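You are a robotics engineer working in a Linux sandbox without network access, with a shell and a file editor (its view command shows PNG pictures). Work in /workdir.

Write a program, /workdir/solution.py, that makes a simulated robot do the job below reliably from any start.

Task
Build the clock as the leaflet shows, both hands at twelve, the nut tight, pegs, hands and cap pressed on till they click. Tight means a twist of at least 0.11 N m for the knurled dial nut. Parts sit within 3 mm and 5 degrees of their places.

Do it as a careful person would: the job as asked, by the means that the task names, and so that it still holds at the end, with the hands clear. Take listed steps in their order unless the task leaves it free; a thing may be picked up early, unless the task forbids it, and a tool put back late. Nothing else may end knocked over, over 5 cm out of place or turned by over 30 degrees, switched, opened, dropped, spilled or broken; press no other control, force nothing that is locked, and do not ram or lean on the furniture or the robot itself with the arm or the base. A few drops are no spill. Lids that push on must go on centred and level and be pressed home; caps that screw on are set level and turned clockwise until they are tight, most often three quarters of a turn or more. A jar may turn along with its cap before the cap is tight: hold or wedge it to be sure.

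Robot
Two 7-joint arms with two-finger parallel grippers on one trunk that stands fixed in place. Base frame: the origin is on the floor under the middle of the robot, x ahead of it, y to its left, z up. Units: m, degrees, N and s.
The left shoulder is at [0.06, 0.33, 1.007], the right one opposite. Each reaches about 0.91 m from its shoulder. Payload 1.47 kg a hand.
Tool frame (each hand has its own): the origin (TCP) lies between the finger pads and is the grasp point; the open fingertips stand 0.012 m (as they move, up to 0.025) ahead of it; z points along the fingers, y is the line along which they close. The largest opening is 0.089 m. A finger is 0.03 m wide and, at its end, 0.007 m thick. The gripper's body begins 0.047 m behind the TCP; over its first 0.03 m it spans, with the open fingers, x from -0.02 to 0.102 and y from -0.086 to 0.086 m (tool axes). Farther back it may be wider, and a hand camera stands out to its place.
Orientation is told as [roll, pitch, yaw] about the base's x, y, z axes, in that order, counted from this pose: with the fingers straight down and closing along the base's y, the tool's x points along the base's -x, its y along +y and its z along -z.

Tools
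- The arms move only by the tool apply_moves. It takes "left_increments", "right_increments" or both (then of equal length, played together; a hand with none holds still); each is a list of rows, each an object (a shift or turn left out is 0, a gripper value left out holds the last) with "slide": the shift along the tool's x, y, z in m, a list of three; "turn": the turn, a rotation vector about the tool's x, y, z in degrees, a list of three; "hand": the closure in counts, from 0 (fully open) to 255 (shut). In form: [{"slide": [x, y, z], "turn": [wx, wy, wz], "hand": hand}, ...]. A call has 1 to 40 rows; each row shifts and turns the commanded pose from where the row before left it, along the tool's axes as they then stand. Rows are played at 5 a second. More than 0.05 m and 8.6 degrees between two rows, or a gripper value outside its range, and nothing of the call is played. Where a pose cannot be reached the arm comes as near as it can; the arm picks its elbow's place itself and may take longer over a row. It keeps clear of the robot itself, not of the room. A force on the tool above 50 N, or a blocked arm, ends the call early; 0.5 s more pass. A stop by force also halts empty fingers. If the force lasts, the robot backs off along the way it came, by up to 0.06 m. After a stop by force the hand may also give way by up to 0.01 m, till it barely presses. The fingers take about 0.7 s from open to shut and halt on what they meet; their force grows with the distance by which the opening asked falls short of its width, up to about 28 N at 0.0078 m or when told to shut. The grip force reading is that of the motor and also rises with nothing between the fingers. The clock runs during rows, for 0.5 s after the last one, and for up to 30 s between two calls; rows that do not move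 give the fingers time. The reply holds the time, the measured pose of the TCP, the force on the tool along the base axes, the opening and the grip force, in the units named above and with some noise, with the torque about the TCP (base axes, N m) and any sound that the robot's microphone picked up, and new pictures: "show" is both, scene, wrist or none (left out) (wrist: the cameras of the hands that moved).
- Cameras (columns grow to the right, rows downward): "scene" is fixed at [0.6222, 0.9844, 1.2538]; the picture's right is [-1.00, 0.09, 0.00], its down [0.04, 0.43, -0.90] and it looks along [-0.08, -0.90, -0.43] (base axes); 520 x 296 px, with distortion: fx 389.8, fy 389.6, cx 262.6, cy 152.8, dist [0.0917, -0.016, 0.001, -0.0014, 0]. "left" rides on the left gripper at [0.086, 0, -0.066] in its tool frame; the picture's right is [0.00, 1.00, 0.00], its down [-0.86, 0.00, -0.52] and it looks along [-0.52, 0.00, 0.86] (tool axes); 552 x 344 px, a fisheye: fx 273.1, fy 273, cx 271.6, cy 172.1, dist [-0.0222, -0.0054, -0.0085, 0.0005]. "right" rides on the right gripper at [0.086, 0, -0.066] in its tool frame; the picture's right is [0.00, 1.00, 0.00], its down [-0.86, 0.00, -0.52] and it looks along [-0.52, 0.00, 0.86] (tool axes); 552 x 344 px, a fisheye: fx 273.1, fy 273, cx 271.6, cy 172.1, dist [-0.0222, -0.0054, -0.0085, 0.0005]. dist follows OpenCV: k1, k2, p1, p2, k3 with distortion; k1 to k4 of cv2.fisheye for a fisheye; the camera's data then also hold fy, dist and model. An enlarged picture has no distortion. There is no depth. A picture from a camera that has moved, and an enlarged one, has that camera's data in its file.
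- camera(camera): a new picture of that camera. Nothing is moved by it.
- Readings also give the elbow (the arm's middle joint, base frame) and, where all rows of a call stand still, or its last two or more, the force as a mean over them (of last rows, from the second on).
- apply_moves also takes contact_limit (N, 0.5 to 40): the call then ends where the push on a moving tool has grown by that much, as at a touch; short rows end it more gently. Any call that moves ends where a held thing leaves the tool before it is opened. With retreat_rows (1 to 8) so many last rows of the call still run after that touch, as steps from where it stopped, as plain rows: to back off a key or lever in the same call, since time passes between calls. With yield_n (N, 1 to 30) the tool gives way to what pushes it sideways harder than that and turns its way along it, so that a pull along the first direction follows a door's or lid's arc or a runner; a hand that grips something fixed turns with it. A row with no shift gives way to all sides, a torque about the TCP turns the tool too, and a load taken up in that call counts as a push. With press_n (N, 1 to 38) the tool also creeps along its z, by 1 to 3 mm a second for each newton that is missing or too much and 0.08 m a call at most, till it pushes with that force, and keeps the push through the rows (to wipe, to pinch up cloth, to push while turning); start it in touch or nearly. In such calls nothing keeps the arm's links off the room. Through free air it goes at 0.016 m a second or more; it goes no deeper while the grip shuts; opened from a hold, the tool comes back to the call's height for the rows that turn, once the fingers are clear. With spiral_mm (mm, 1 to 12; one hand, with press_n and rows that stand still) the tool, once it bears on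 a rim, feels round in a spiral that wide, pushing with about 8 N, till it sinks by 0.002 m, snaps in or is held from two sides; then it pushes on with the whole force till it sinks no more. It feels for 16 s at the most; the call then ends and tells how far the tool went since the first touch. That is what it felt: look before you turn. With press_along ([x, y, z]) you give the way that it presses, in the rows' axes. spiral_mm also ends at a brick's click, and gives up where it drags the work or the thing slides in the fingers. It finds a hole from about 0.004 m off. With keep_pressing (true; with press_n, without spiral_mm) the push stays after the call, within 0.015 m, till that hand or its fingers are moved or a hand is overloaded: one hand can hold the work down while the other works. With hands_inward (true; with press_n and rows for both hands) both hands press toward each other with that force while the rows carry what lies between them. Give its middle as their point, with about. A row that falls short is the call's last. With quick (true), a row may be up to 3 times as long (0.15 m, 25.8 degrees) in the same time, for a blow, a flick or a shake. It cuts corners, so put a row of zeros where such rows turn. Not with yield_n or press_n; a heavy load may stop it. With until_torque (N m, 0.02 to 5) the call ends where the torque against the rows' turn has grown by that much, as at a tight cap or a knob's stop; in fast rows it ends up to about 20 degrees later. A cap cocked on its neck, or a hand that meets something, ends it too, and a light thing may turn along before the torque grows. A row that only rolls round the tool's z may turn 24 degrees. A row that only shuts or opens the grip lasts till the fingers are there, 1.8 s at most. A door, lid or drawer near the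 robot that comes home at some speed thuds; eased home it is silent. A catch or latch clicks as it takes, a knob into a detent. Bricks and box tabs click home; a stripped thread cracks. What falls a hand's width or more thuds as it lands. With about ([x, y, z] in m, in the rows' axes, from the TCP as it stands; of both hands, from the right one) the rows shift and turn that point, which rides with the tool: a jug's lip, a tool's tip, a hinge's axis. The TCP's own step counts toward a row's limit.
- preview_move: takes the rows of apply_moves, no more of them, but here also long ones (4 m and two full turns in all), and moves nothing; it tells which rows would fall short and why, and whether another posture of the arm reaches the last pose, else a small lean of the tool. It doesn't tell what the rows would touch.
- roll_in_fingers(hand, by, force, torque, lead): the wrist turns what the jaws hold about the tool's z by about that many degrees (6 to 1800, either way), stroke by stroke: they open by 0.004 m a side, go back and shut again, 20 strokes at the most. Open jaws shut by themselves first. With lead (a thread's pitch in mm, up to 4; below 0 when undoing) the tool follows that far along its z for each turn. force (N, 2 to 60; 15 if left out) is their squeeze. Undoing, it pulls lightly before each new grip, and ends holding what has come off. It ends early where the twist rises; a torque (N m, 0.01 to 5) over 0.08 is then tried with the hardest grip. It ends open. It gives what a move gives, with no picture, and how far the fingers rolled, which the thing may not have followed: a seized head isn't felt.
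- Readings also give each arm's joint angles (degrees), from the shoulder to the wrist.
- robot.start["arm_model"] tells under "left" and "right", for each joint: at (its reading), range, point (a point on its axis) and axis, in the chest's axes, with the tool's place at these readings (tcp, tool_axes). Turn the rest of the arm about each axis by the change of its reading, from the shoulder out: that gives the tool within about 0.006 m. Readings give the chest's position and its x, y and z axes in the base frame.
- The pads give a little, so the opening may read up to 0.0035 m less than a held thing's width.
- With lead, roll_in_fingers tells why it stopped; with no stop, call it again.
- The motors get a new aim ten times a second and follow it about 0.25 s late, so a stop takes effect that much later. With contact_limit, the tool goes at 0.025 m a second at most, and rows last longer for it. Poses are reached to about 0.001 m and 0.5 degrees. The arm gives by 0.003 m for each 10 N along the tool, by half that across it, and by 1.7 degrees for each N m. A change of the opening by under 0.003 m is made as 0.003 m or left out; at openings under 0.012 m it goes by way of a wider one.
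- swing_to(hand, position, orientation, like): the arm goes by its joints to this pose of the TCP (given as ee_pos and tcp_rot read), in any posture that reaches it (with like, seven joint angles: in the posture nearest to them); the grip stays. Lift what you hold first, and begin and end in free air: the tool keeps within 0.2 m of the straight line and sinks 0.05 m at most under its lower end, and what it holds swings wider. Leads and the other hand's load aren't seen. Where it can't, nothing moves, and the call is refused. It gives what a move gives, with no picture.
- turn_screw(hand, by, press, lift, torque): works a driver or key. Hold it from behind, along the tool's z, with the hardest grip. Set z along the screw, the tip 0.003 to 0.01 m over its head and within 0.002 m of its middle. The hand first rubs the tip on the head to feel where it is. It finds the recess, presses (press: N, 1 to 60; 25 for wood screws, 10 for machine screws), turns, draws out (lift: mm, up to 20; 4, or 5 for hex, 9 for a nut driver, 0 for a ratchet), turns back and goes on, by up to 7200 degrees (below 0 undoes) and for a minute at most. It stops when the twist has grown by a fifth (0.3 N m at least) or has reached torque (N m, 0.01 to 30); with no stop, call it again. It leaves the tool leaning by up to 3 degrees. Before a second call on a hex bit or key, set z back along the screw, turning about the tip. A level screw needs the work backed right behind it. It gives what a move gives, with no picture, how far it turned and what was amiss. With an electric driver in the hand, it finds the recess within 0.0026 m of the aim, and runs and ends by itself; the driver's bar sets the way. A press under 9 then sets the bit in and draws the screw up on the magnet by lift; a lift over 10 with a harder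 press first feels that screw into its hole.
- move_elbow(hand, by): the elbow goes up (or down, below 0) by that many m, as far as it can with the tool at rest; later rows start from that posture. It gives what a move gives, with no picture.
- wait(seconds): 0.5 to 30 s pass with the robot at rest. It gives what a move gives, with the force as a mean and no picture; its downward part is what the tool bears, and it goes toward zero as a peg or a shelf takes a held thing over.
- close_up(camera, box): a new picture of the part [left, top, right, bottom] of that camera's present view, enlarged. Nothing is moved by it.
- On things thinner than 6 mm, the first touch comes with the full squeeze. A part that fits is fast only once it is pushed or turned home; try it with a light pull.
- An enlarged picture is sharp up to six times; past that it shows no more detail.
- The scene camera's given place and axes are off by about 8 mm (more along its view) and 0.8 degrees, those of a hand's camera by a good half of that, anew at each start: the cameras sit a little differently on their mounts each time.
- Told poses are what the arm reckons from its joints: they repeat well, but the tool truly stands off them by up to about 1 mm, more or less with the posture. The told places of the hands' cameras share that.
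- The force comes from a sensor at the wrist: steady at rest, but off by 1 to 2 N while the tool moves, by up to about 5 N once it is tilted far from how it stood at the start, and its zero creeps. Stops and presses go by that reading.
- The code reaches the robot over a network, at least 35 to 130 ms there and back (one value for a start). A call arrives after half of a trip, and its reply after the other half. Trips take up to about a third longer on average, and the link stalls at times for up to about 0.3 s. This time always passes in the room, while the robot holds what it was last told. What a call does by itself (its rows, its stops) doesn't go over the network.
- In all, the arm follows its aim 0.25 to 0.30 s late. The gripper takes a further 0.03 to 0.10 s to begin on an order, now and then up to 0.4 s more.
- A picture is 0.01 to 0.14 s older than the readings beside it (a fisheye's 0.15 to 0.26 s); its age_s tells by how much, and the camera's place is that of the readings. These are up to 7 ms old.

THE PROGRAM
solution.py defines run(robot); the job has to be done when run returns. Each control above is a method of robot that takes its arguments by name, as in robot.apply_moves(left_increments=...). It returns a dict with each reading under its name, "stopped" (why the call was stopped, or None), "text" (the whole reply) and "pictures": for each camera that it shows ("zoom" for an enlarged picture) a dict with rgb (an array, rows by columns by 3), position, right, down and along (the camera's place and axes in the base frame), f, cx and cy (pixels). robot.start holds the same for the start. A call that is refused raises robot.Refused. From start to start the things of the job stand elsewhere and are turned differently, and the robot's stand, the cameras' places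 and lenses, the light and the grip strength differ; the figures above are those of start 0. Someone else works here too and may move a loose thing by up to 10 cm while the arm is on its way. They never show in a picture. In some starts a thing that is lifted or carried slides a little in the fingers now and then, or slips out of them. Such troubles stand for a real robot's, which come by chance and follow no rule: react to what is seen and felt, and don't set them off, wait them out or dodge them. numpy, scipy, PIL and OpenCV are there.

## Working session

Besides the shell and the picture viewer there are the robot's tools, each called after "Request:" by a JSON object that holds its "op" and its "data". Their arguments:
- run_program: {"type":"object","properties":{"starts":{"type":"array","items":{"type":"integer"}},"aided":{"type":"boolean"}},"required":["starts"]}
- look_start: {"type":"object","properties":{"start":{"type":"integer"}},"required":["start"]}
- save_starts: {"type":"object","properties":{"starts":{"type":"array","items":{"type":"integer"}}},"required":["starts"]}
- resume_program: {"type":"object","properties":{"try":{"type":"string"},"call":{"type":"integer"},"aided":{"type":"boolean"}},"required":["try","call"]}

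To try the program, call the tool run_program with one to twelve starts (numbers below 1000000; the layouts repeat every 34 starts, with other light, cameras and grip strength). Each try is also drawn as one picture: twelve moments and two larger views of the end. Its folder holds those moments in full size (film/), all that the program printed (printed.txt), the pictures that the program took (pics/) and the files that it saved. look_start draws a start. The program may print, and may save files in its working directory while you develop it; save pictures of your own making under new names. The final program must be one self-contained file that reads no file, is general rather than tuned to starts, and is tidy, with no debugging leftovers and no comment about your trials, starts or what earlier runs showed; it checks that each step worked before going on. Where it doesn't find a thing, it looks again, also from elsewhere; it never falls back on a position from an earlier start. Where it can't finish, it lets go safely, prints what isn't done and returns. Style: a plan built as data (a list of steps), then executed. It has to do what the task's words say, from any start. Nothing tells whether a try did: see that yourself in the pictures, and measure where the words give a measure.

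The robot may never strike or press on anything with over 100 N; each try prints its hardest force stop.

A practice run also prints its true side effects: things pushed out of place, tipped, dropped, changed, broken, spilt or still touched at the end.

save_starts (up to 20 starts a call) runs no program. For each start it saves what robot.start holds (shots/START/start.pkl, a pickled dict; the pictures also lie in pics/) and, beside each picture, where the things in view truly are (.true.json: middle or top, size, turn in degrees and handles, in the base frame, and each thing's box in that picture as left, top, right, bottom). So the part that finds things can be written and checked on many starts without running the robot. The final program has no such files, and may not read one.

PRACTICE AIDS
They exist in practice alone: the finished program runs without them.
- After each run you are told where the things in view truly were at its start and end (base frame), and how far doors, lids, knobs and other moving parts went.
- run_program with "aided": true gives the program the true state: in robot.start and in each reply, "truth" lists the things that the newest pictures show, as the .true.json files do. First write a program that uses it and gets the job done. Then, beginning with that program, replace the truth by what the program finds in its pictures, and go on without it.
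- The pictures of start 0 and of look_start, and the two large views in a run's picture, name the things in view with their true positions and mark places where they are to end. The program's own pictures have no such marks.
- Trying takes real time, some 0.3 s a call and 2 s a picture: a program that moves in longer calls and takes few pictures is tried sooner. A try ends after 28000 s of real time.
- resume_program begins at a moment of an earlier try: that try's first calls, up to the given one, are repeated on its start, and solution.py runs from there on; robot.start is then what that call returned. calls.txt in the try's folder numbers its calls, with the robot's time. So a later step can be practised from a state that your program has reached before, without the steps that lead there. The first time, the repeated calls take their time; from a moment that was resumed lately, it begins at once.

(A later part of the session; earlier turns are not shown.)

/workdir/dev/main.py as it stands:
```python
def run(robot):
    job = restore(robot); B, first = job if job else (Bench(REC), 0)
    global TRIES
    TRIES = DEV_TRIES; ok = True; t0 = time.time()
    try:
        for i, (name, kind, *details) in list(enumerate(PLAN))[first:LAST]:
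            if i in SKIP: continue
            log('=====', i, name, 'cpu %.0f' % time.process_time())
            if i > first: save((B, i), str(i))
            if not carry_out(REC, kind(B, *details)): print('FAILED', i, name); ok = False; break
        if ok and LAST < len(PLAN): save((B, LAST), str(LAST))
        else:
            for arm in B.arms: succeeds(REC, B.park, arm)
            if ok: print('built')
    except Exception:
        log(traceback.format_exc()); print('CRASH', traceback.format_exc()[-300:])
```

```bash
cd /workdir && ls && wc -l src/*.py && cat dev/build.py
```

```text
dev
pics
runs
shots
solution.py
src
start0
v
   600 src/a_core.py
   159 src/b_calib.py
   333 src/c_parts.py
   141 src/d_grips.py
   461 src/e_bench.py
   534 src/f_steps.py
  2228 total
"""build.py [run:state ...]: dev build of solution.py; env LAST, TRIES, MAIN"""
import sys,glob,base64,zlib,pickle,re,os
sys.path.insert(0,'/workdir/dev'); os.chdir('/workdir')
from load import stream
parts=['dev/head.py']+sorted(glob.glob('src/*.py'))+['dev/rec.py','dev/hook.py']
text=''.join(open(f).read() for f in parts); states=[]
for a in sys.argv[1:]:
    r,k=a.split(':'); d='runs/'+r if os.path.isdir('runs/'+r) else glob.glob(f'runs/{r}*')[0]
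    raw=open(f'{d}/state_{k}.pkl','rb').read()
    own,n=map(int,re.findall(r'\[(\d+) \d+s\] SAVED %s call (\d+)'%k,open(d+'/log.txt').read())[-1])
    R=[c[2] for c in stream(d+'/calls.pkl')[:own+1] if 'left_ee_pos' in c[2]][-1]
    states.append((list(R['left_ee_pos'])+list(R['right_ee_pos'])+[R['time']/1000],base64.b64encode(zlib.compress(raw)).decode()))
    print('resume',d[5:],'call',n,'of',len(open(d+'/calls.txt').read().splitlines()))
text+='\nSKIP = %s'%os.environ.get('SKIP','()')+'\nSTATES = %r\nLAST = %s\nDEV_TRIES = %s\n'%(states,os.environ.get('LAST',99),os.environ.get('TRIES',3))+open(os.environ.get('MAIN','dev/main.py')).read()
compile(text,'solution.py','exec'); open('solution.py','w').write(text)
```

```bash
cd /workdir && cat src/a_core.py
```

```text
"""Builds the toy clock of the leaflet with two arms and their hand cameras."""
from contextlib import suppress
from itertools import product

import cv2
import numpy as np
from scipy.ndimage import binary_erosion, binary_fill_holes, binary_opening, distance_transform_edt, map_coordinates
from scipy.optimize import least_squares
from scipy.spatial.transform import Rotation

MM = 0.001
UP = np.array([0.0, 0.0, 1.0])
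FINGERS_DOWN = np.diag([-1.0, 1.0, -1.0])
WIDEST = 0.0888


class Trouble(Exception):
    """Something did not work out; the step may be tried again."""


class OutOfSight(Trouble):
    """No camera can be brought over a place."""


# ---------------------------------------------------------------- geometry

def unit(v):
    v = np.asarray(v, float)
    return v / np.linalg.norm(v)


def spin(axis, degrees):
    return Rotation.from_rotvec(unit(axis) * np.radians(degrees)).as_matrix()


def level(heading):
    """The horizontal unit vector with this heading."""
    return np.array([np.cos(np.radians(heading)), np.sin(np.radians(heading)), 0.0])


def heading_of(v):
    return np.degrees(np.arctan2(v[1], v[0]))


def apart(a, b):
    """The distance between points, seen from above."""
    return np.linalg.norm((a - b)[..., :2], axis=-1)


def wrap(degrees, period=360.0):
    return (degrees + period / 2) % period - period / 2


def angle_between(a, b):
    return np.degrees(np.arccos(np.clip(unit(a) @ unit(b), -1, 1)))


def lean(heading, tilt):
    """Tool axes with the camera's side toward the heading and the fingers leaning that way."""
    return spin(UP, heading + 180) @ spin([0, 1, 0], tilt) @ FINGERS_DOWN


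def axes_about(z, x=(1.0, 0.0, 0.0)):
    """Axes with the given z, and x as near as can be to the given one."""
    z = unit(z)
    y = np.cross(z, x)
    y = unit(y if np.linalg.norm(y) > 1e-6 else np.cross(z, [0.0, 1.0, 0.0]))
    return np.column_stack([np.cross(y, z), y, z])


def circle(radius, height=0.0, count=36):
    a = np.arange(count) * 2 * np.pi / count
    return np.column_stack([radius * np.cos(a), radius * np.sin(a), np.full(count, height)])


def cylinder(radius, low, high):
    return np.vstack([circle(radius, low), circle(radius, high)])


def block(xs, ys, zs):
    return np.array([[x, y, z] for x in xs for y in ys for z in zs], float)


class Pose:
    """A place and three axes."""

    def __init__(self, p=(0.0, 0.0, 0.0), R=None):
        self.p = np.array(p, float)
        self.R = np.eye(3) if R is None else np.array(R, float)

    def __call__(self, points):
        return self.p + np.asarray(points, float) @ self.R.T

    def __matmul__(self, other):
        return Pose(self(other.p), self.R @ other.R)

    def __add__(self, shift):
        return Pose(self.p + shift, self.R)

    def local(self, points):
        return (np.asarray(points, float) - self.p) @ self.R

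    def inverse(self):
        return Pose(-self.p @ self.R, self.R.T)

    def nudged(self, change):
        """Shifted and turned along its own axes by six numbers (m, rad)."""
        return self @ Pose(change[:3], Rotation.from_rotvec(change[3:6]).as_matrix())

    def turned(self, axis, degrees, about):
        R = spin(axis, degrees)
        return Pose(about + R @ (self.p - about), R @ self.R)

    def turn_to(self, other):
        """The rotation vector (degrees, own axes) that leads to the other pose."""
        return Rotation.from_matrix(self.R.T @ other.R).as_rotvec(degrees=True)


def tip_reach(opening):
    """How far the fingertips stand ahead of the TCP: they swing on 55 mm links."""
    return np.sqrt(0.055 ** 2 - (opening / 2 - 0.009) ** 2) - 0.0299


def finger_boxes(opening):
    """The two fingers as boxes in the tool's frame: lowest and highest corner of each."""
    boxes = MM * np.array([[[-16, 0, -11], [16, 7, 0]], [[-16, 0, -40], [16, 8, -11]],
                           [[-9, 0, -70], [9, 13, -10.5]]]) + [0, opening / 2, tip_reach(opening)]
    return np.vstack([boxes, np.sort(boxes * [1, -1, 1], axis=1)])


def hand_boxes(opening):
    """The whole hand as boxes in the tool's frame: fingers, their links, body, camera and wrist."""
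    links = MM * np.array([[[-17, 0, -55], [17, 21, -38]], [[-19, 0, -75], [19, 37, -52]],
                           [[-12, 0, -100], [12, 53, -61]]]) + [0, opening / 2, tip_reach(opening)]
    body = MM * np.array([[[-21, -53, -120], [28, 53, -47]], [[-58, -42, -150], [45, 42, -82]],
                          [[0, -48, -105], [112, 48, -62]], [[-46, -46, -300], [46, 46, -120]]])
    return np.vstack([finger_boxes(opening), links, np.sort(links * [1, -1, 1], axis=1), body])


def gap_to_boxes(points, boxes):
    """How far the nearest of the points is from any of the boxes; below 0 inside one."""
    beyond = np.maximum(boxes[:, 0] - points[:, None], points[:, None] - boxes[:, 1])
    gaps = np.linalg.norm(np.maximum(beyond, 0), axis=2) + np.minimum(beyond.max(axis=2), 0)
    return gaps.min(initial=1.0)


def lowest(pose, boxes):
    """The height of the lowest corner of boxes that ride with a pose."""
    return pose.p[2] + (boxes * pose.R[2]).min(axis=1).sum(axis=1).min()


# ---------------------------------------------------------------- pictures

# Colours as (red - green, green - blue) over the brightest channel.
PALETTE = {"grey": (0.0, 0.0), "wood": (0.19, 0.21), "orange": (0.41, 0.28), "yellow": (0.21, 0.48),
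           "red": (0.54, 0.0), "teal": (-0.52, -0.02), "blue": (-0.23, -0.34)}


def told_pose(picture):
    axes = np.column_stack([picture["right"], picture["down"], picture["along"]])
    return Pose(picture["position"], Rotation.from_matrix(axes).as_matrix())


class View:
    """An enlarged picture, the place of its camera, and the hands that stand in its way."""

    def __init__(self, picture, pose, grey=1.0, hands=(), shades=PALETTE):
        self.rgb = (np.asarray(picture["rgb"]) / grey).astype(np.float32)
        self.f = picture["f"]
        self.c = np.array([picture["cx"], picture["cy"]], float)
        self.pose, self.hands, self.shades, self.tints = pose, list(hands), shades, {}
        smooth = cv2.GaussianBlur(self.rgb, (0, 0), 0.9)
        self.light = np.log(smooth.mean(axis=2) + 15.0)
        self.warmth = np.log(smooth[..., :2].sum(axis=2) + 30.0) - 0.6 * np.log(smooth[..., 2] + 15.0)
        self.chroma = -np.diff(smooth, axis=2) / (smooth.max(axis=2, keepdims=True) + 12.0)

    def tint(self, colour, rivals=tuple(PALETTE)):
        """For each pixel 1 at this colour, falling to 0 at any of the others."""
        shade = self.shades[colour]
        if (shade, rivals) not in self.tints:
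            gaps = {name: np.subtract(shade, PALETTE[name]) for name in rivals if name != colour}
            shares = [(self.chroma - PALETTE[name]) @ gap / (gap @ gap) for name, gap in gaps.items()]
            self.tints[shade, rivals] = np.clip(np.min(shares, axis=0), 0.0, 1.0).astype(np.float32)
        return self.tints[shade, rivals]

    def shade_at(self, points):
        return [np.median(sample(self.chroma[..., channel], self.pixels(points))) for channel in (0, 1)]

    def colourful(self):
        """1 where something stands on the grey of the table and the trays."""
        return (np.linalg.norm(self.chroma, axis=2) > 0.14).astype(np.float32)

    def silhouette(self, pieces, margin):
        mask = np.zeros(self.light.shape, np.float32)
        width = max(1, int(2 * margin * self.scale_at(pieces[0].mean(axis=0))))
        for piece in pieces:
            hull = cv2.convexHull(np.round(self.pixels(piece)).astype(np.int32))
            cv2.polylines(cv2.fillConvexPoly(mask, hull, 1.0), [hull], True, 1.0, width)
        return mask

    def unhidden(self, points, margin=0.6 * MM):
        """Which of the points are in the picture and not behind a finger."""
        seen = self.shows(self.pixels(points), 4)
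        for hand, opening in self.hands:
            eye = hand.local(self.pose.p)
            ray = hand.local(points) - eye
            for box in finger_boxes(opening) + [[-margin], [margin]]:
                cuts = (box - eye) / np.where(ray == 0, 1e-9, ray)[..., None, :]
                enter, leave = cuts.min(axis=-2).max(axis=-1), cuts.max(axis=-2).min(axis=-1)
                seen &= (enter > leave) | (enter > 1) | (leave < 0)
        return seen

    def pixels(self, points, pose=None):
        d = (pose or self.pose).local(points)
        return self.c + self.f * d[..., :2] / np.maximum(d[..., 2:], 1e-3)

    def rays(self, pixels):
        d = (np.asarray(pixels, float) - self.c) / self.f
        return np.concatenate([d, np.ones_like(d[..., :1])], axis=-1) @ self.pose.R.T

    def on_plane(self, pixels, point, normal=UP):
        d = self.rays(pixels)
        return self.pose.p + d * ((point - self.pose.p) @ normal / (d @ normal))[..., None]

    def shows(self, pixels, margin=2):
        far = np.array(self.rgb.shape[1::-1]) - 1 - margin
        return np.all((pixels >= margin) & (pixels <= far), axis=-1)

    def scale_at(self, point):
        """Pixels per metre at a point."""
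        return self.f / self.pose.local(point)[2]


class Chart:
    """A view redrawn on a plane: columns run along the plane's x, rows along its y."""

    def __init__(self, view, plane, half, pitch):
        self.plane, self.pitch = plane, pitch
        self.middle = int(round(half / pitch))
        cells = np.arange(2 * self.middle + 1)
        source = view.pixels(self.points(np.stack(np.meshgrid(cells, cells), axis=-1)))
        self.valid, self.source = view.shows(source).astype(np.float32), source.astype(np.float32)
        self.rgb = self.drawn(view.rgb)

    def drawn(self, field):
        return cv2.remap(field, self.source, None, cv2.INTER_LINEAR, borderMode=cv2.BORDER_REPLICATE)

    def points(self, cells):
        flat = (np.asarray(cells, float) - self.middle) * self.pitch
        return self.plane.p + flat @ self.plane.R[:, :2].T

    def cells(self, points):
        return self.plane.local(points)[..., :2] / self.pitch + self.middle

    def blurred(self, field, size):
        return cv2.GaussianBlur(field, (0, 0), size / self.pitch)


def sample(field, pixels):
    return map_coordinates(field, [pixels[..., 1], pixels[..., 0]], order=1, mode="nearest")


def falling_edges(field, pixels, normals, reach):
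    """Where the field falls most steeply along each normal: the offsets and the slopes."""
    steps = np.arange(-reach - 1, reach + 1.01, 0.5)
    profile = sample(field, pixels[:, None] + steps[None, :, None] * normals[:, None])
    slope = profile[:, :-2] - profile[:, 2:]
    best = np.argmax(slope[:, 1:-1] * (1 - 0.3 * (steps[2:-2] / reach) ** 2), axis=1) + 1
    a, b, c = (slope[np.arange(len(best)), best + k] for k in (-1, 0, 1))
    return steps[best + 1] + 0.5 * np.clip(0.5 * (a - c) / np.minimum(a - 2 * b + c, -1e-9), -1, 1), b


def peaks(field, above, apart):
    """Local maxima, the highest first, as (column, row)."""
    size = 2 * int(apart) + 1
    top = (field > above) & (field >= cv2.dilate(field, np.ones((size, size), np.uint8)))
    rows, columns = np.nonzero(top)
    return np.column_stack([columns, rows])[np.argsort(-field[rows, columns])].astype(float)


def outline(view, pieces, spacing):
    """Samples of the outline of some convex pieces: two corners and a share for each, and its normal."""
    hulls, ends, shares, normals, first = [], [], [], [], 0
    for piece in pieces:
        pixels = view.pixels(piece).astype(np.float32)
        order = cv2.convexHull(pixels, clockwise=False, returnPoints=False).ravel()
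        sides = pixels[np.roll(order, -1)] - pixels[order]
        lengths = np.maximum(np.linalg.norm(sides, axis=1), 1e-6)
        outward = sides @ [[0, -1], [1, 0]] / lengths[:, None]
        walk = np.arange(spacing / 2, lengths.sum(), spacing)
        side = np.searchsorted(np.cumsum(lengths), walk).clip(0, len(order) - 1)
        shares.append(1 - (np.cumsum(lengths)[side] - walk) / lengths[side])
        ends.append(first + np.column_stack([order[side], np.roll(order, -1)[side]]))
        normals.append(outward[side])
        hulls.append((outward, np.sum(outward * pixels[order], axis=1)))
        first += len(piece)
    owner = np.repeat(np.arange(len(pieces)), [len(share) for share in shares])
    ends, shares, normals = np.vstack(ends), np.concatenate(shares), np.vstack(normals)
    points = between(pieces, ends, shares)
    free, outside = view.unhidden(points), view.pixels(points) + 2.0 * normals
    for index, (outward, offsets) in enumerate(hulls):
        free &= (owner == index) | ((outside @ outward.T - offsets).max(axis=1) > 1.0)
    return ends[free], shares[free], normals[free]


def between(pieces, ends, shares):
    corners = np.vstack(pieces)
    return corners[ends[:, 0]] * (1 - shares[:, None]) + corners[ends[:, 1]] * shares[:, None]


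def fit_outline(sights, guess, spread, reaches=(3.0, 1.5, 0.8, 0.5), steep=0.08):
    """Fits a shape's numbers so that its outline lies where the pictures' fields fall off.

    Each sight is a view, a field in it and a function from the numbers to convex pieces; edges are
    sought within the reaches (mm). Returns the numbers and the share of the outline that lies on an edge.
    """
    count = len(guess)
    blurs = [0.0015 * np.linalg.norm(shape(guess)[0][0] - view.pose.p) for view, _, shape in sights]
    guess, spread = np.r_[guess, np.zeros(len(sights))], np.r_[spread, blurs]
    x = guess.copy()

    def misses(numbers):
        """How far the edges lie from the outline, which blur may swell a little in each sight."""
        return np.concatenate([np.zeros(0)] + [
            (np.sum((view.pixels(between(shape(numbers), ends, shares)) - pixels) * normals, axis=1)
             + numbers[count + index] * scale) / max(0.12 * MM * scale, 0.5)
            for index, view, shape, scale, ends, shares, normals, pixels in marks])

    for reach in reaches:
        marks, total = [], 0
        for index, (view, field, shape) in enumerate(sights):
            pieces = shape(x)
            scale = view.scale_at(pieces[0].mean(axis=0))
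            size = np.ptp(view.pixels(np.vstack(pieces)), axis=0).max()
            ends, shares, normals = outline(view, pieces, max(size / 40, 2.0))
            total += len(ends)
            if len(ends):
                pixels = view.pixels(between(pieces, ends, shares)) + x[count + index] * scale * normals
                offsets, slopes = falling_edges(field, pixels, normals, max(np.ceil(reach * MM * scale), 2))
                found = slopes > np.clip(0.3 * np.percentile(slopes, 80), 0.3 * steep, steep)
                marks.append((index, view, shape, scale, ends[found], shares[found], normals[found],
                              (pixels + offsets[:, None] * normals)[found]))
        for _ in range(3):
            miss = misses(x)
            slopes = np.column_stack([(misses(x + 1e-3 * step) - miss) / 1e-3 for step in np.diag(spread)])
            weights = 0.1 / (1 + (miss / max(1.5, 2.0 * reach)) ** 2)
            x = x - spread * np.linalg.solve(slopes.T @ (weights[:, None] * slopes) + np.eye(len(x)),
                                             slopes.T @ (weights * miss) + (x - guess) / spread)
    return x[:count], np.sum(np.abs(misses(x)) < 2.5) / max(total, 12)


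# ---------------------------------------------------------------- the arms

class Linkage:
    """The joints of one arm, to choose a posture with the elbow up."""

    def __init__(self, start, side):
        model, chest = start["arm_model"][side], np.array(start["chest position"])
        self.zero, self.limits = np.radians(model["at"]), np.radians(model["range"])
        self.points = np.array(model["point"]) + chest
        self.axes = np.array([unit(axis) for axis in model["axis"]])
        self.tool = Pose(model["tcp"] + chest, np.array(model["tool_axes"]).T)
        self.sense = np.array([-1, 1, -1, 1, -1, 1, -1]) if side == "left" else np.ones(7)

    def forward(self, joints):
        moved, points, axes = Pose(), [], []
        for point, axis, angle in zip(self.points, self.axes, joints - self.zero):
            points.append(moved(point))
            axes.append(moved.R @ axis)
            R = moved.R @ cv2.Rodrigues(axis * angle)[0]
            moved = Pose(points[-1] - R @ point, R)
        return moved @ self.tool, np.array(points), np.array(axes)

    def solve(self, goal, joints):
        for count in range(50):
            tool, points, axes = self.forward(joints)
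            miss = np.r_[goal.p - tool.p, 0.3 * cv2.Rodrigues(goal.R @ tool.R.T)[0].ravel()]
            jacobian = np.vstack([np.cross(axes, tool.p - points).T, 0.3 * axes.T])
            inverse = jacobian.T @ np.linalg.inv(jacobian @ jacobian.T + 1e-4 * np.eye(6))
            step = inverse @ miss
            if count < 35:
                step -= 0.5 * joints[2] * (np.eye(7) - inverse @ jacobian)[:, 2]
            step *= min(1.0, 0.3 / max(np.abs(step).max(), 1e-9))
            joints = np.clip(joints + step, self.limits[:, 0] + 0.03, self.limits[:, 1] - 0.03)
            if np.abs(step).max() < 1e-3:
                break
        return joints, np.linalg.norm(miss)

    def posture(self, goal):
        bearing = heading_of(goal.p - self.points[0])
        wrist = np.radians(wrap(bearing - heading_of(np.cross(UP, goal.R[:, 1]))))
        options = []
        for roll, bend in ((0, 1.0), (1.3, 0.8), (-1.3, 0.8), (0, -0.3)):
            seed = np.array([np.radians(bearing), 0.5, 0, 1.4, roll, bend,
                             np.clip(wrist - roll, -2.9, 2.9)])
            joints, miss = self.solve(goal, seed * self.sense)
            options.append((1000 * miss + 0.3 * abs(joints[4]) + abs(joints[2]), joints))
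        return np.degrees(min(options, key=lambda option: option[0])[1])


class Arm:
    """One arm with its gripper and its camera."""

    def __init__(self, robot, side):
        self.robot, self.side = robot, side
        self.linkage = Linkage(robot.start, side)
        self.shoulder = self.linkage.points[0]
        self.grip, self.clicked = None, False
        self.read(robot.start)
        self.lens = {key: robot.start["pictures"][side][key] for key in ("f", "cx", "cy", "dist")}
        self.frame_size = np.array(robot.start["pictures"][side]["rgb"].shape[1::-1])
        self.told_mounts = [self.pose.inverse() @ told_pose(robot.start["pictures"][side])]
        self.mount_error, self.grey, self.shades = np.zeros(6), np.ones(3), dict(PALETTE)

    def read(self, reply):
        if self.side + "_ee_pos" in reply:
            get = lambda name: np.array(reply[f"{self.side}_{name}"], float)
            turn = Rotation.from_euler("xyz", get("tcp_rot"), degrees=True).as_matrix()
            self.pose = Pose(get("ee_pos"), turn @ FINGERS_DOWN)
            self.force, self.moment = get("force"), get("moment")
            self.opening, self.squeeze = float(get("opening")), float(get("grasp_force"))
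            self.joints = get("joint angles")
        self.clicked |= "snap" in reply["text"] or "click" in reply["text"]
        return reply

    # -- reach

    def stretch(self, pose):
        """The distance from the shoulder to the wrist; the straight arm measures 0.649 m."""
        z = pose.R[:, 2]
        d = pose.p - 0.247 * z - self.shoulder
        return np.hypot(d @ z, np.linalg.norm(d - (d @ z) * z) - 0.076)

    def reaches(self, pose):
        return 0.25 < self.stretch(pose) < 0.632

    def can_take(self, pose):
        """Whether the joints allow the pose; slower to tell than the reach."""
        tool = self.linkage.forward(np.radians(self.linkage.posture(pose)))[0]
        return np.linalg.norm(tool.p - pose.p) < MM and np.linalg.norm(tool.turn_to(pose)) < 0.5

    def bearing(self, point):
        return heading_of(point - self.shoulder)

    # -- motion

    def swing(self, goal, floor):
        """Goes by the joints, elbow up, to a pose over the goal, with the hand above the floor all the way."""
        boxes = hand_boxes(self.opening)
        for spare in np.arange(0.01, 0.2, 0.02):
            if lowest(self.pose, boxes) < floor + spare - 0.005:
                self.shift((floor + spare - lowest(self.pose, boxes)) * UP, step=0.025, rest=0)
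            end = goal + max(0.0, floor + spare - lowest(goal, boxes)) * UP
            joints = self.linkage.posture(end)
            if all(lowest(self.linkage.forward(np.radians(angles))[0], boxes) > floor - 0.005
                   for angles in np.linspace(self.joints, joints, 12)):
                break
        stride = 160
        for _ in range(10):
            strides = np.ceil(np.abs(joints - self.joints).max() / stride)
            try:
                if strides <= 1:
                    return self.swing_to(end, joints)
                nearer = self.joints + (joints - self.joints) / strides
                self.swing_to(self.linkage.forward(np.radians(nearer))[0], nearer)
                stride = 160
            except self.robot.Refused:                 # a sharply bent wrist has to unfold a little first
                stride = 25
        raise Trouble(f"the {self.side} arm finds no way")

    def swing_to(self, pose, joints):
        turn = Rotation.from_matrix(pose.R @ FINGERS_DOWN).as_euler("xyz", degrees=True)
        return self.checked(self.robot.swing_to(hand=self.side, position=pose.p.tolist(),
                                                orientation=turn.tolist(), like=joints.tolist()))

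    def rows(self, poses, step, sweep):
        rows, last = [], self.pose
        for pose in poses:
            shift, turn = pose.p - last.p, last.turn_to(pose)
            count = int(max(1, np.ceil(np.linalg.norm(shift) / step),
                            np.ceil(np.linalg.norm(turn) / sweep)))
            axes = last.R
            for _ in range(count):
                rows.append({"slide": (shift @ axes / count).tolist(), "turn": (turn / count).tolist()})
                axes = axes @ Rotation.from_rotvec(turn / count, degrees=True).as_matrix()
            last = pose
        return rows

    def checked(self, reply, may_stop=False):
        self.read(reply)
        if "out of reach" in reply["text"]:
            raise Trouble(f"the {self.side} arm falls short")
        if reply["stopped"] and not (may_stop and "asked" in reply["stopped"]):
            raise Trouble(reply["stopped"])
        return reply

    def play(self, rows, **options):
        for first in range(0, len(rows), 40):
            reply = self.robot.apply_moves(**{self.side + "_increments": rows[first:first + 40]}, **options)
            if self.checked(reply, may_stop=bool(options))["stopped"]:
                break
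        return reply

    def move(self, *poses, step=0.04, sweep=8.0, opening=None, rest=1, **options):
        """Goes through the poses in straight lines and returns the reply."""
        rows = self.rows(poses, step, sweep) + [{"slide": [0, 0, 0]} for _ in range(rest)]
        if opening is not None:
            rows[0]["hand"] = self.counts(opening)
        return self.play(rows, **options)

    def shift(self, by, **options):
        return self.move(self.pose + by, **options)

    def settle(self, pose, within=0.25 * MM, tries=7):
        """Repeats a small move until the measured pose is the wanted one; height matters less."""
        for count in range(tries):
            miss = (pose.p - self.pose.p) * [1, 1, 0.5]
            if (np.linalg.norm(miss) < within * (1 + 0.1 * count)
                    and np.linalg.norm(self.pose.turn_to(pose)) < 0.45):
                break
            share = 0.6 if np.linalg.norm(miss) < MM else 1.0
            turn = np.radians(self.pose.turn_to(pose))
            self.move(self.pose.nudged(share * np.r_[self.pose.local(pose.p), turn]), step=0.005)

    def lower(self, goal, limit=2.5, step=1.5 * MM):
        """Goes down to the goal or to a touch; returns how far above the goal it ended."""
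        self.move(goal, step=step, contact_limit=limit)
        return self.pose.p[2] - goal.p[2]

    def rise(self, height):
        self.move(self.pose + min(height, 0.015) * UP, self.pose + height * UP, step=0.01)

    def give(self, load):
        """How far the aim must lie beyond the tool for it to push straight down with this load (N)."""
        return -load * MM * (UP + 0.44 * level(self.bearing(self.pose.p)))

    def press(self, most, travel, point):
        """Pushes down in steps until a click, keeping a point of the tool from wandering; returns its way down."""
        start, spot, idle, pushed = self.pose.p, self.pose(point), self.force, np.zeros(3)
        for _ in range(24):
            load, moved = self.force - idle, self.pose(point) - spot
            trace(round(load[2]), round(-1000 * moved[2], 1))
            if self.clicked or load[2] > most or -moved[2] > travel or np.linalg.norm(moved[:2]) > 3 * MM:
                break
            step = self.give(3.0) + (0.3 * load * MM - 0.6 * moved) * [1, 1, 0]
            self.shift(step, step=1.5 * MM)
            pushed += step
        log('press', traced(), mm3(moved), self.clicked)
        self.shift(self.pose.p - start - pushed, step=6 * MM)
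        return -moved[2]

    @staticmethod
    def counts(opening):
        return int(np.clip(round(255 * (1 - opening / WIDEST)), 0, 255))

    def holds(self):
        """Whether the fingers still squeeze something of the gripped part's width; rubber is too soft to feel."""
        width, felt = self.grip.width, self.squeeze > 3 or self.grip.part.soft
        return felt and max(0.5 * width, width - 6 * MM) < self.opening < width + 3 * MM

    def jaws(self, opening, rest=1):
        return self.play([{"hand": self.counts(opening)}] + [{"slide": [0, 0, 0]}] * rest)

    # -- sight

    @property
    def told_mount(self):
        return Pose(np.mean([mount.p for mount in self.told_mounts], axis=0),
                    Rotation.from_matrix([mount.R for mount in self.told_mounts]).mean().as_matrix())

    @property
    def mount(self):
        """The camera's place on the tool."""
        return self.told_mount.nudged(self.mount_error)

    def picture(self, point, radius):
        """An enlarged picture of a ball about a point that is given in the tool's frame."""
        d = self.mount.local(point)
        off_axis = np.arctan2(np.hypot(d[0], d[1]), d[2])
        bent = off_axis * (1 + np.polyval(np.r_[self.lens["dist"][::-1], 0], off_axis ** 2))
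        middle = [self.lens["cx"], self.lens["cy"]] + self.lens["f"] * bent * unit(d[:2] + 1e-9)
        half = np.clip(self.lens["f"] * np.arctan2(radius, np.linalg.norm(d)), 40, 171)
        middle = np.clip(middle, half, self.frame_size - half)
        reply = self.robot.close_up(camera=self.side, box=np.r_[middle - half, middle + half].tolist())
        return reply["pictures"]["zoom"]

    def view(self, point, radius):
        picture = self.picture(self.pose.local(point), radius)
        return View(picture, told_pose(picture).nudged(self.mount_error), self.grey,
                    [(self.pose, self.opening)], self.shades)

    def hand_view(self, point, radius):
        """Like view, with the point and the result in the tool's frame."""
        return View(self.picture(point, radius), self.mount, self.grey, [(Pose(), self.opening)], self.shades)

    def aim(self, point, distance, heading, tilt=25.0, above=10.0, aside=0.0):
        """A pose that shows the point from this distance, so many degrees off the camera's axis."""
        R, mount = lean(heading, tilt), self.mount
        sight = mount.R @ spin([1, 0, 0], above) @ spin([0, 1, 0], aside) @ UP
        return Pose(point - R @ (mount.p + distance * sight), R)
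```

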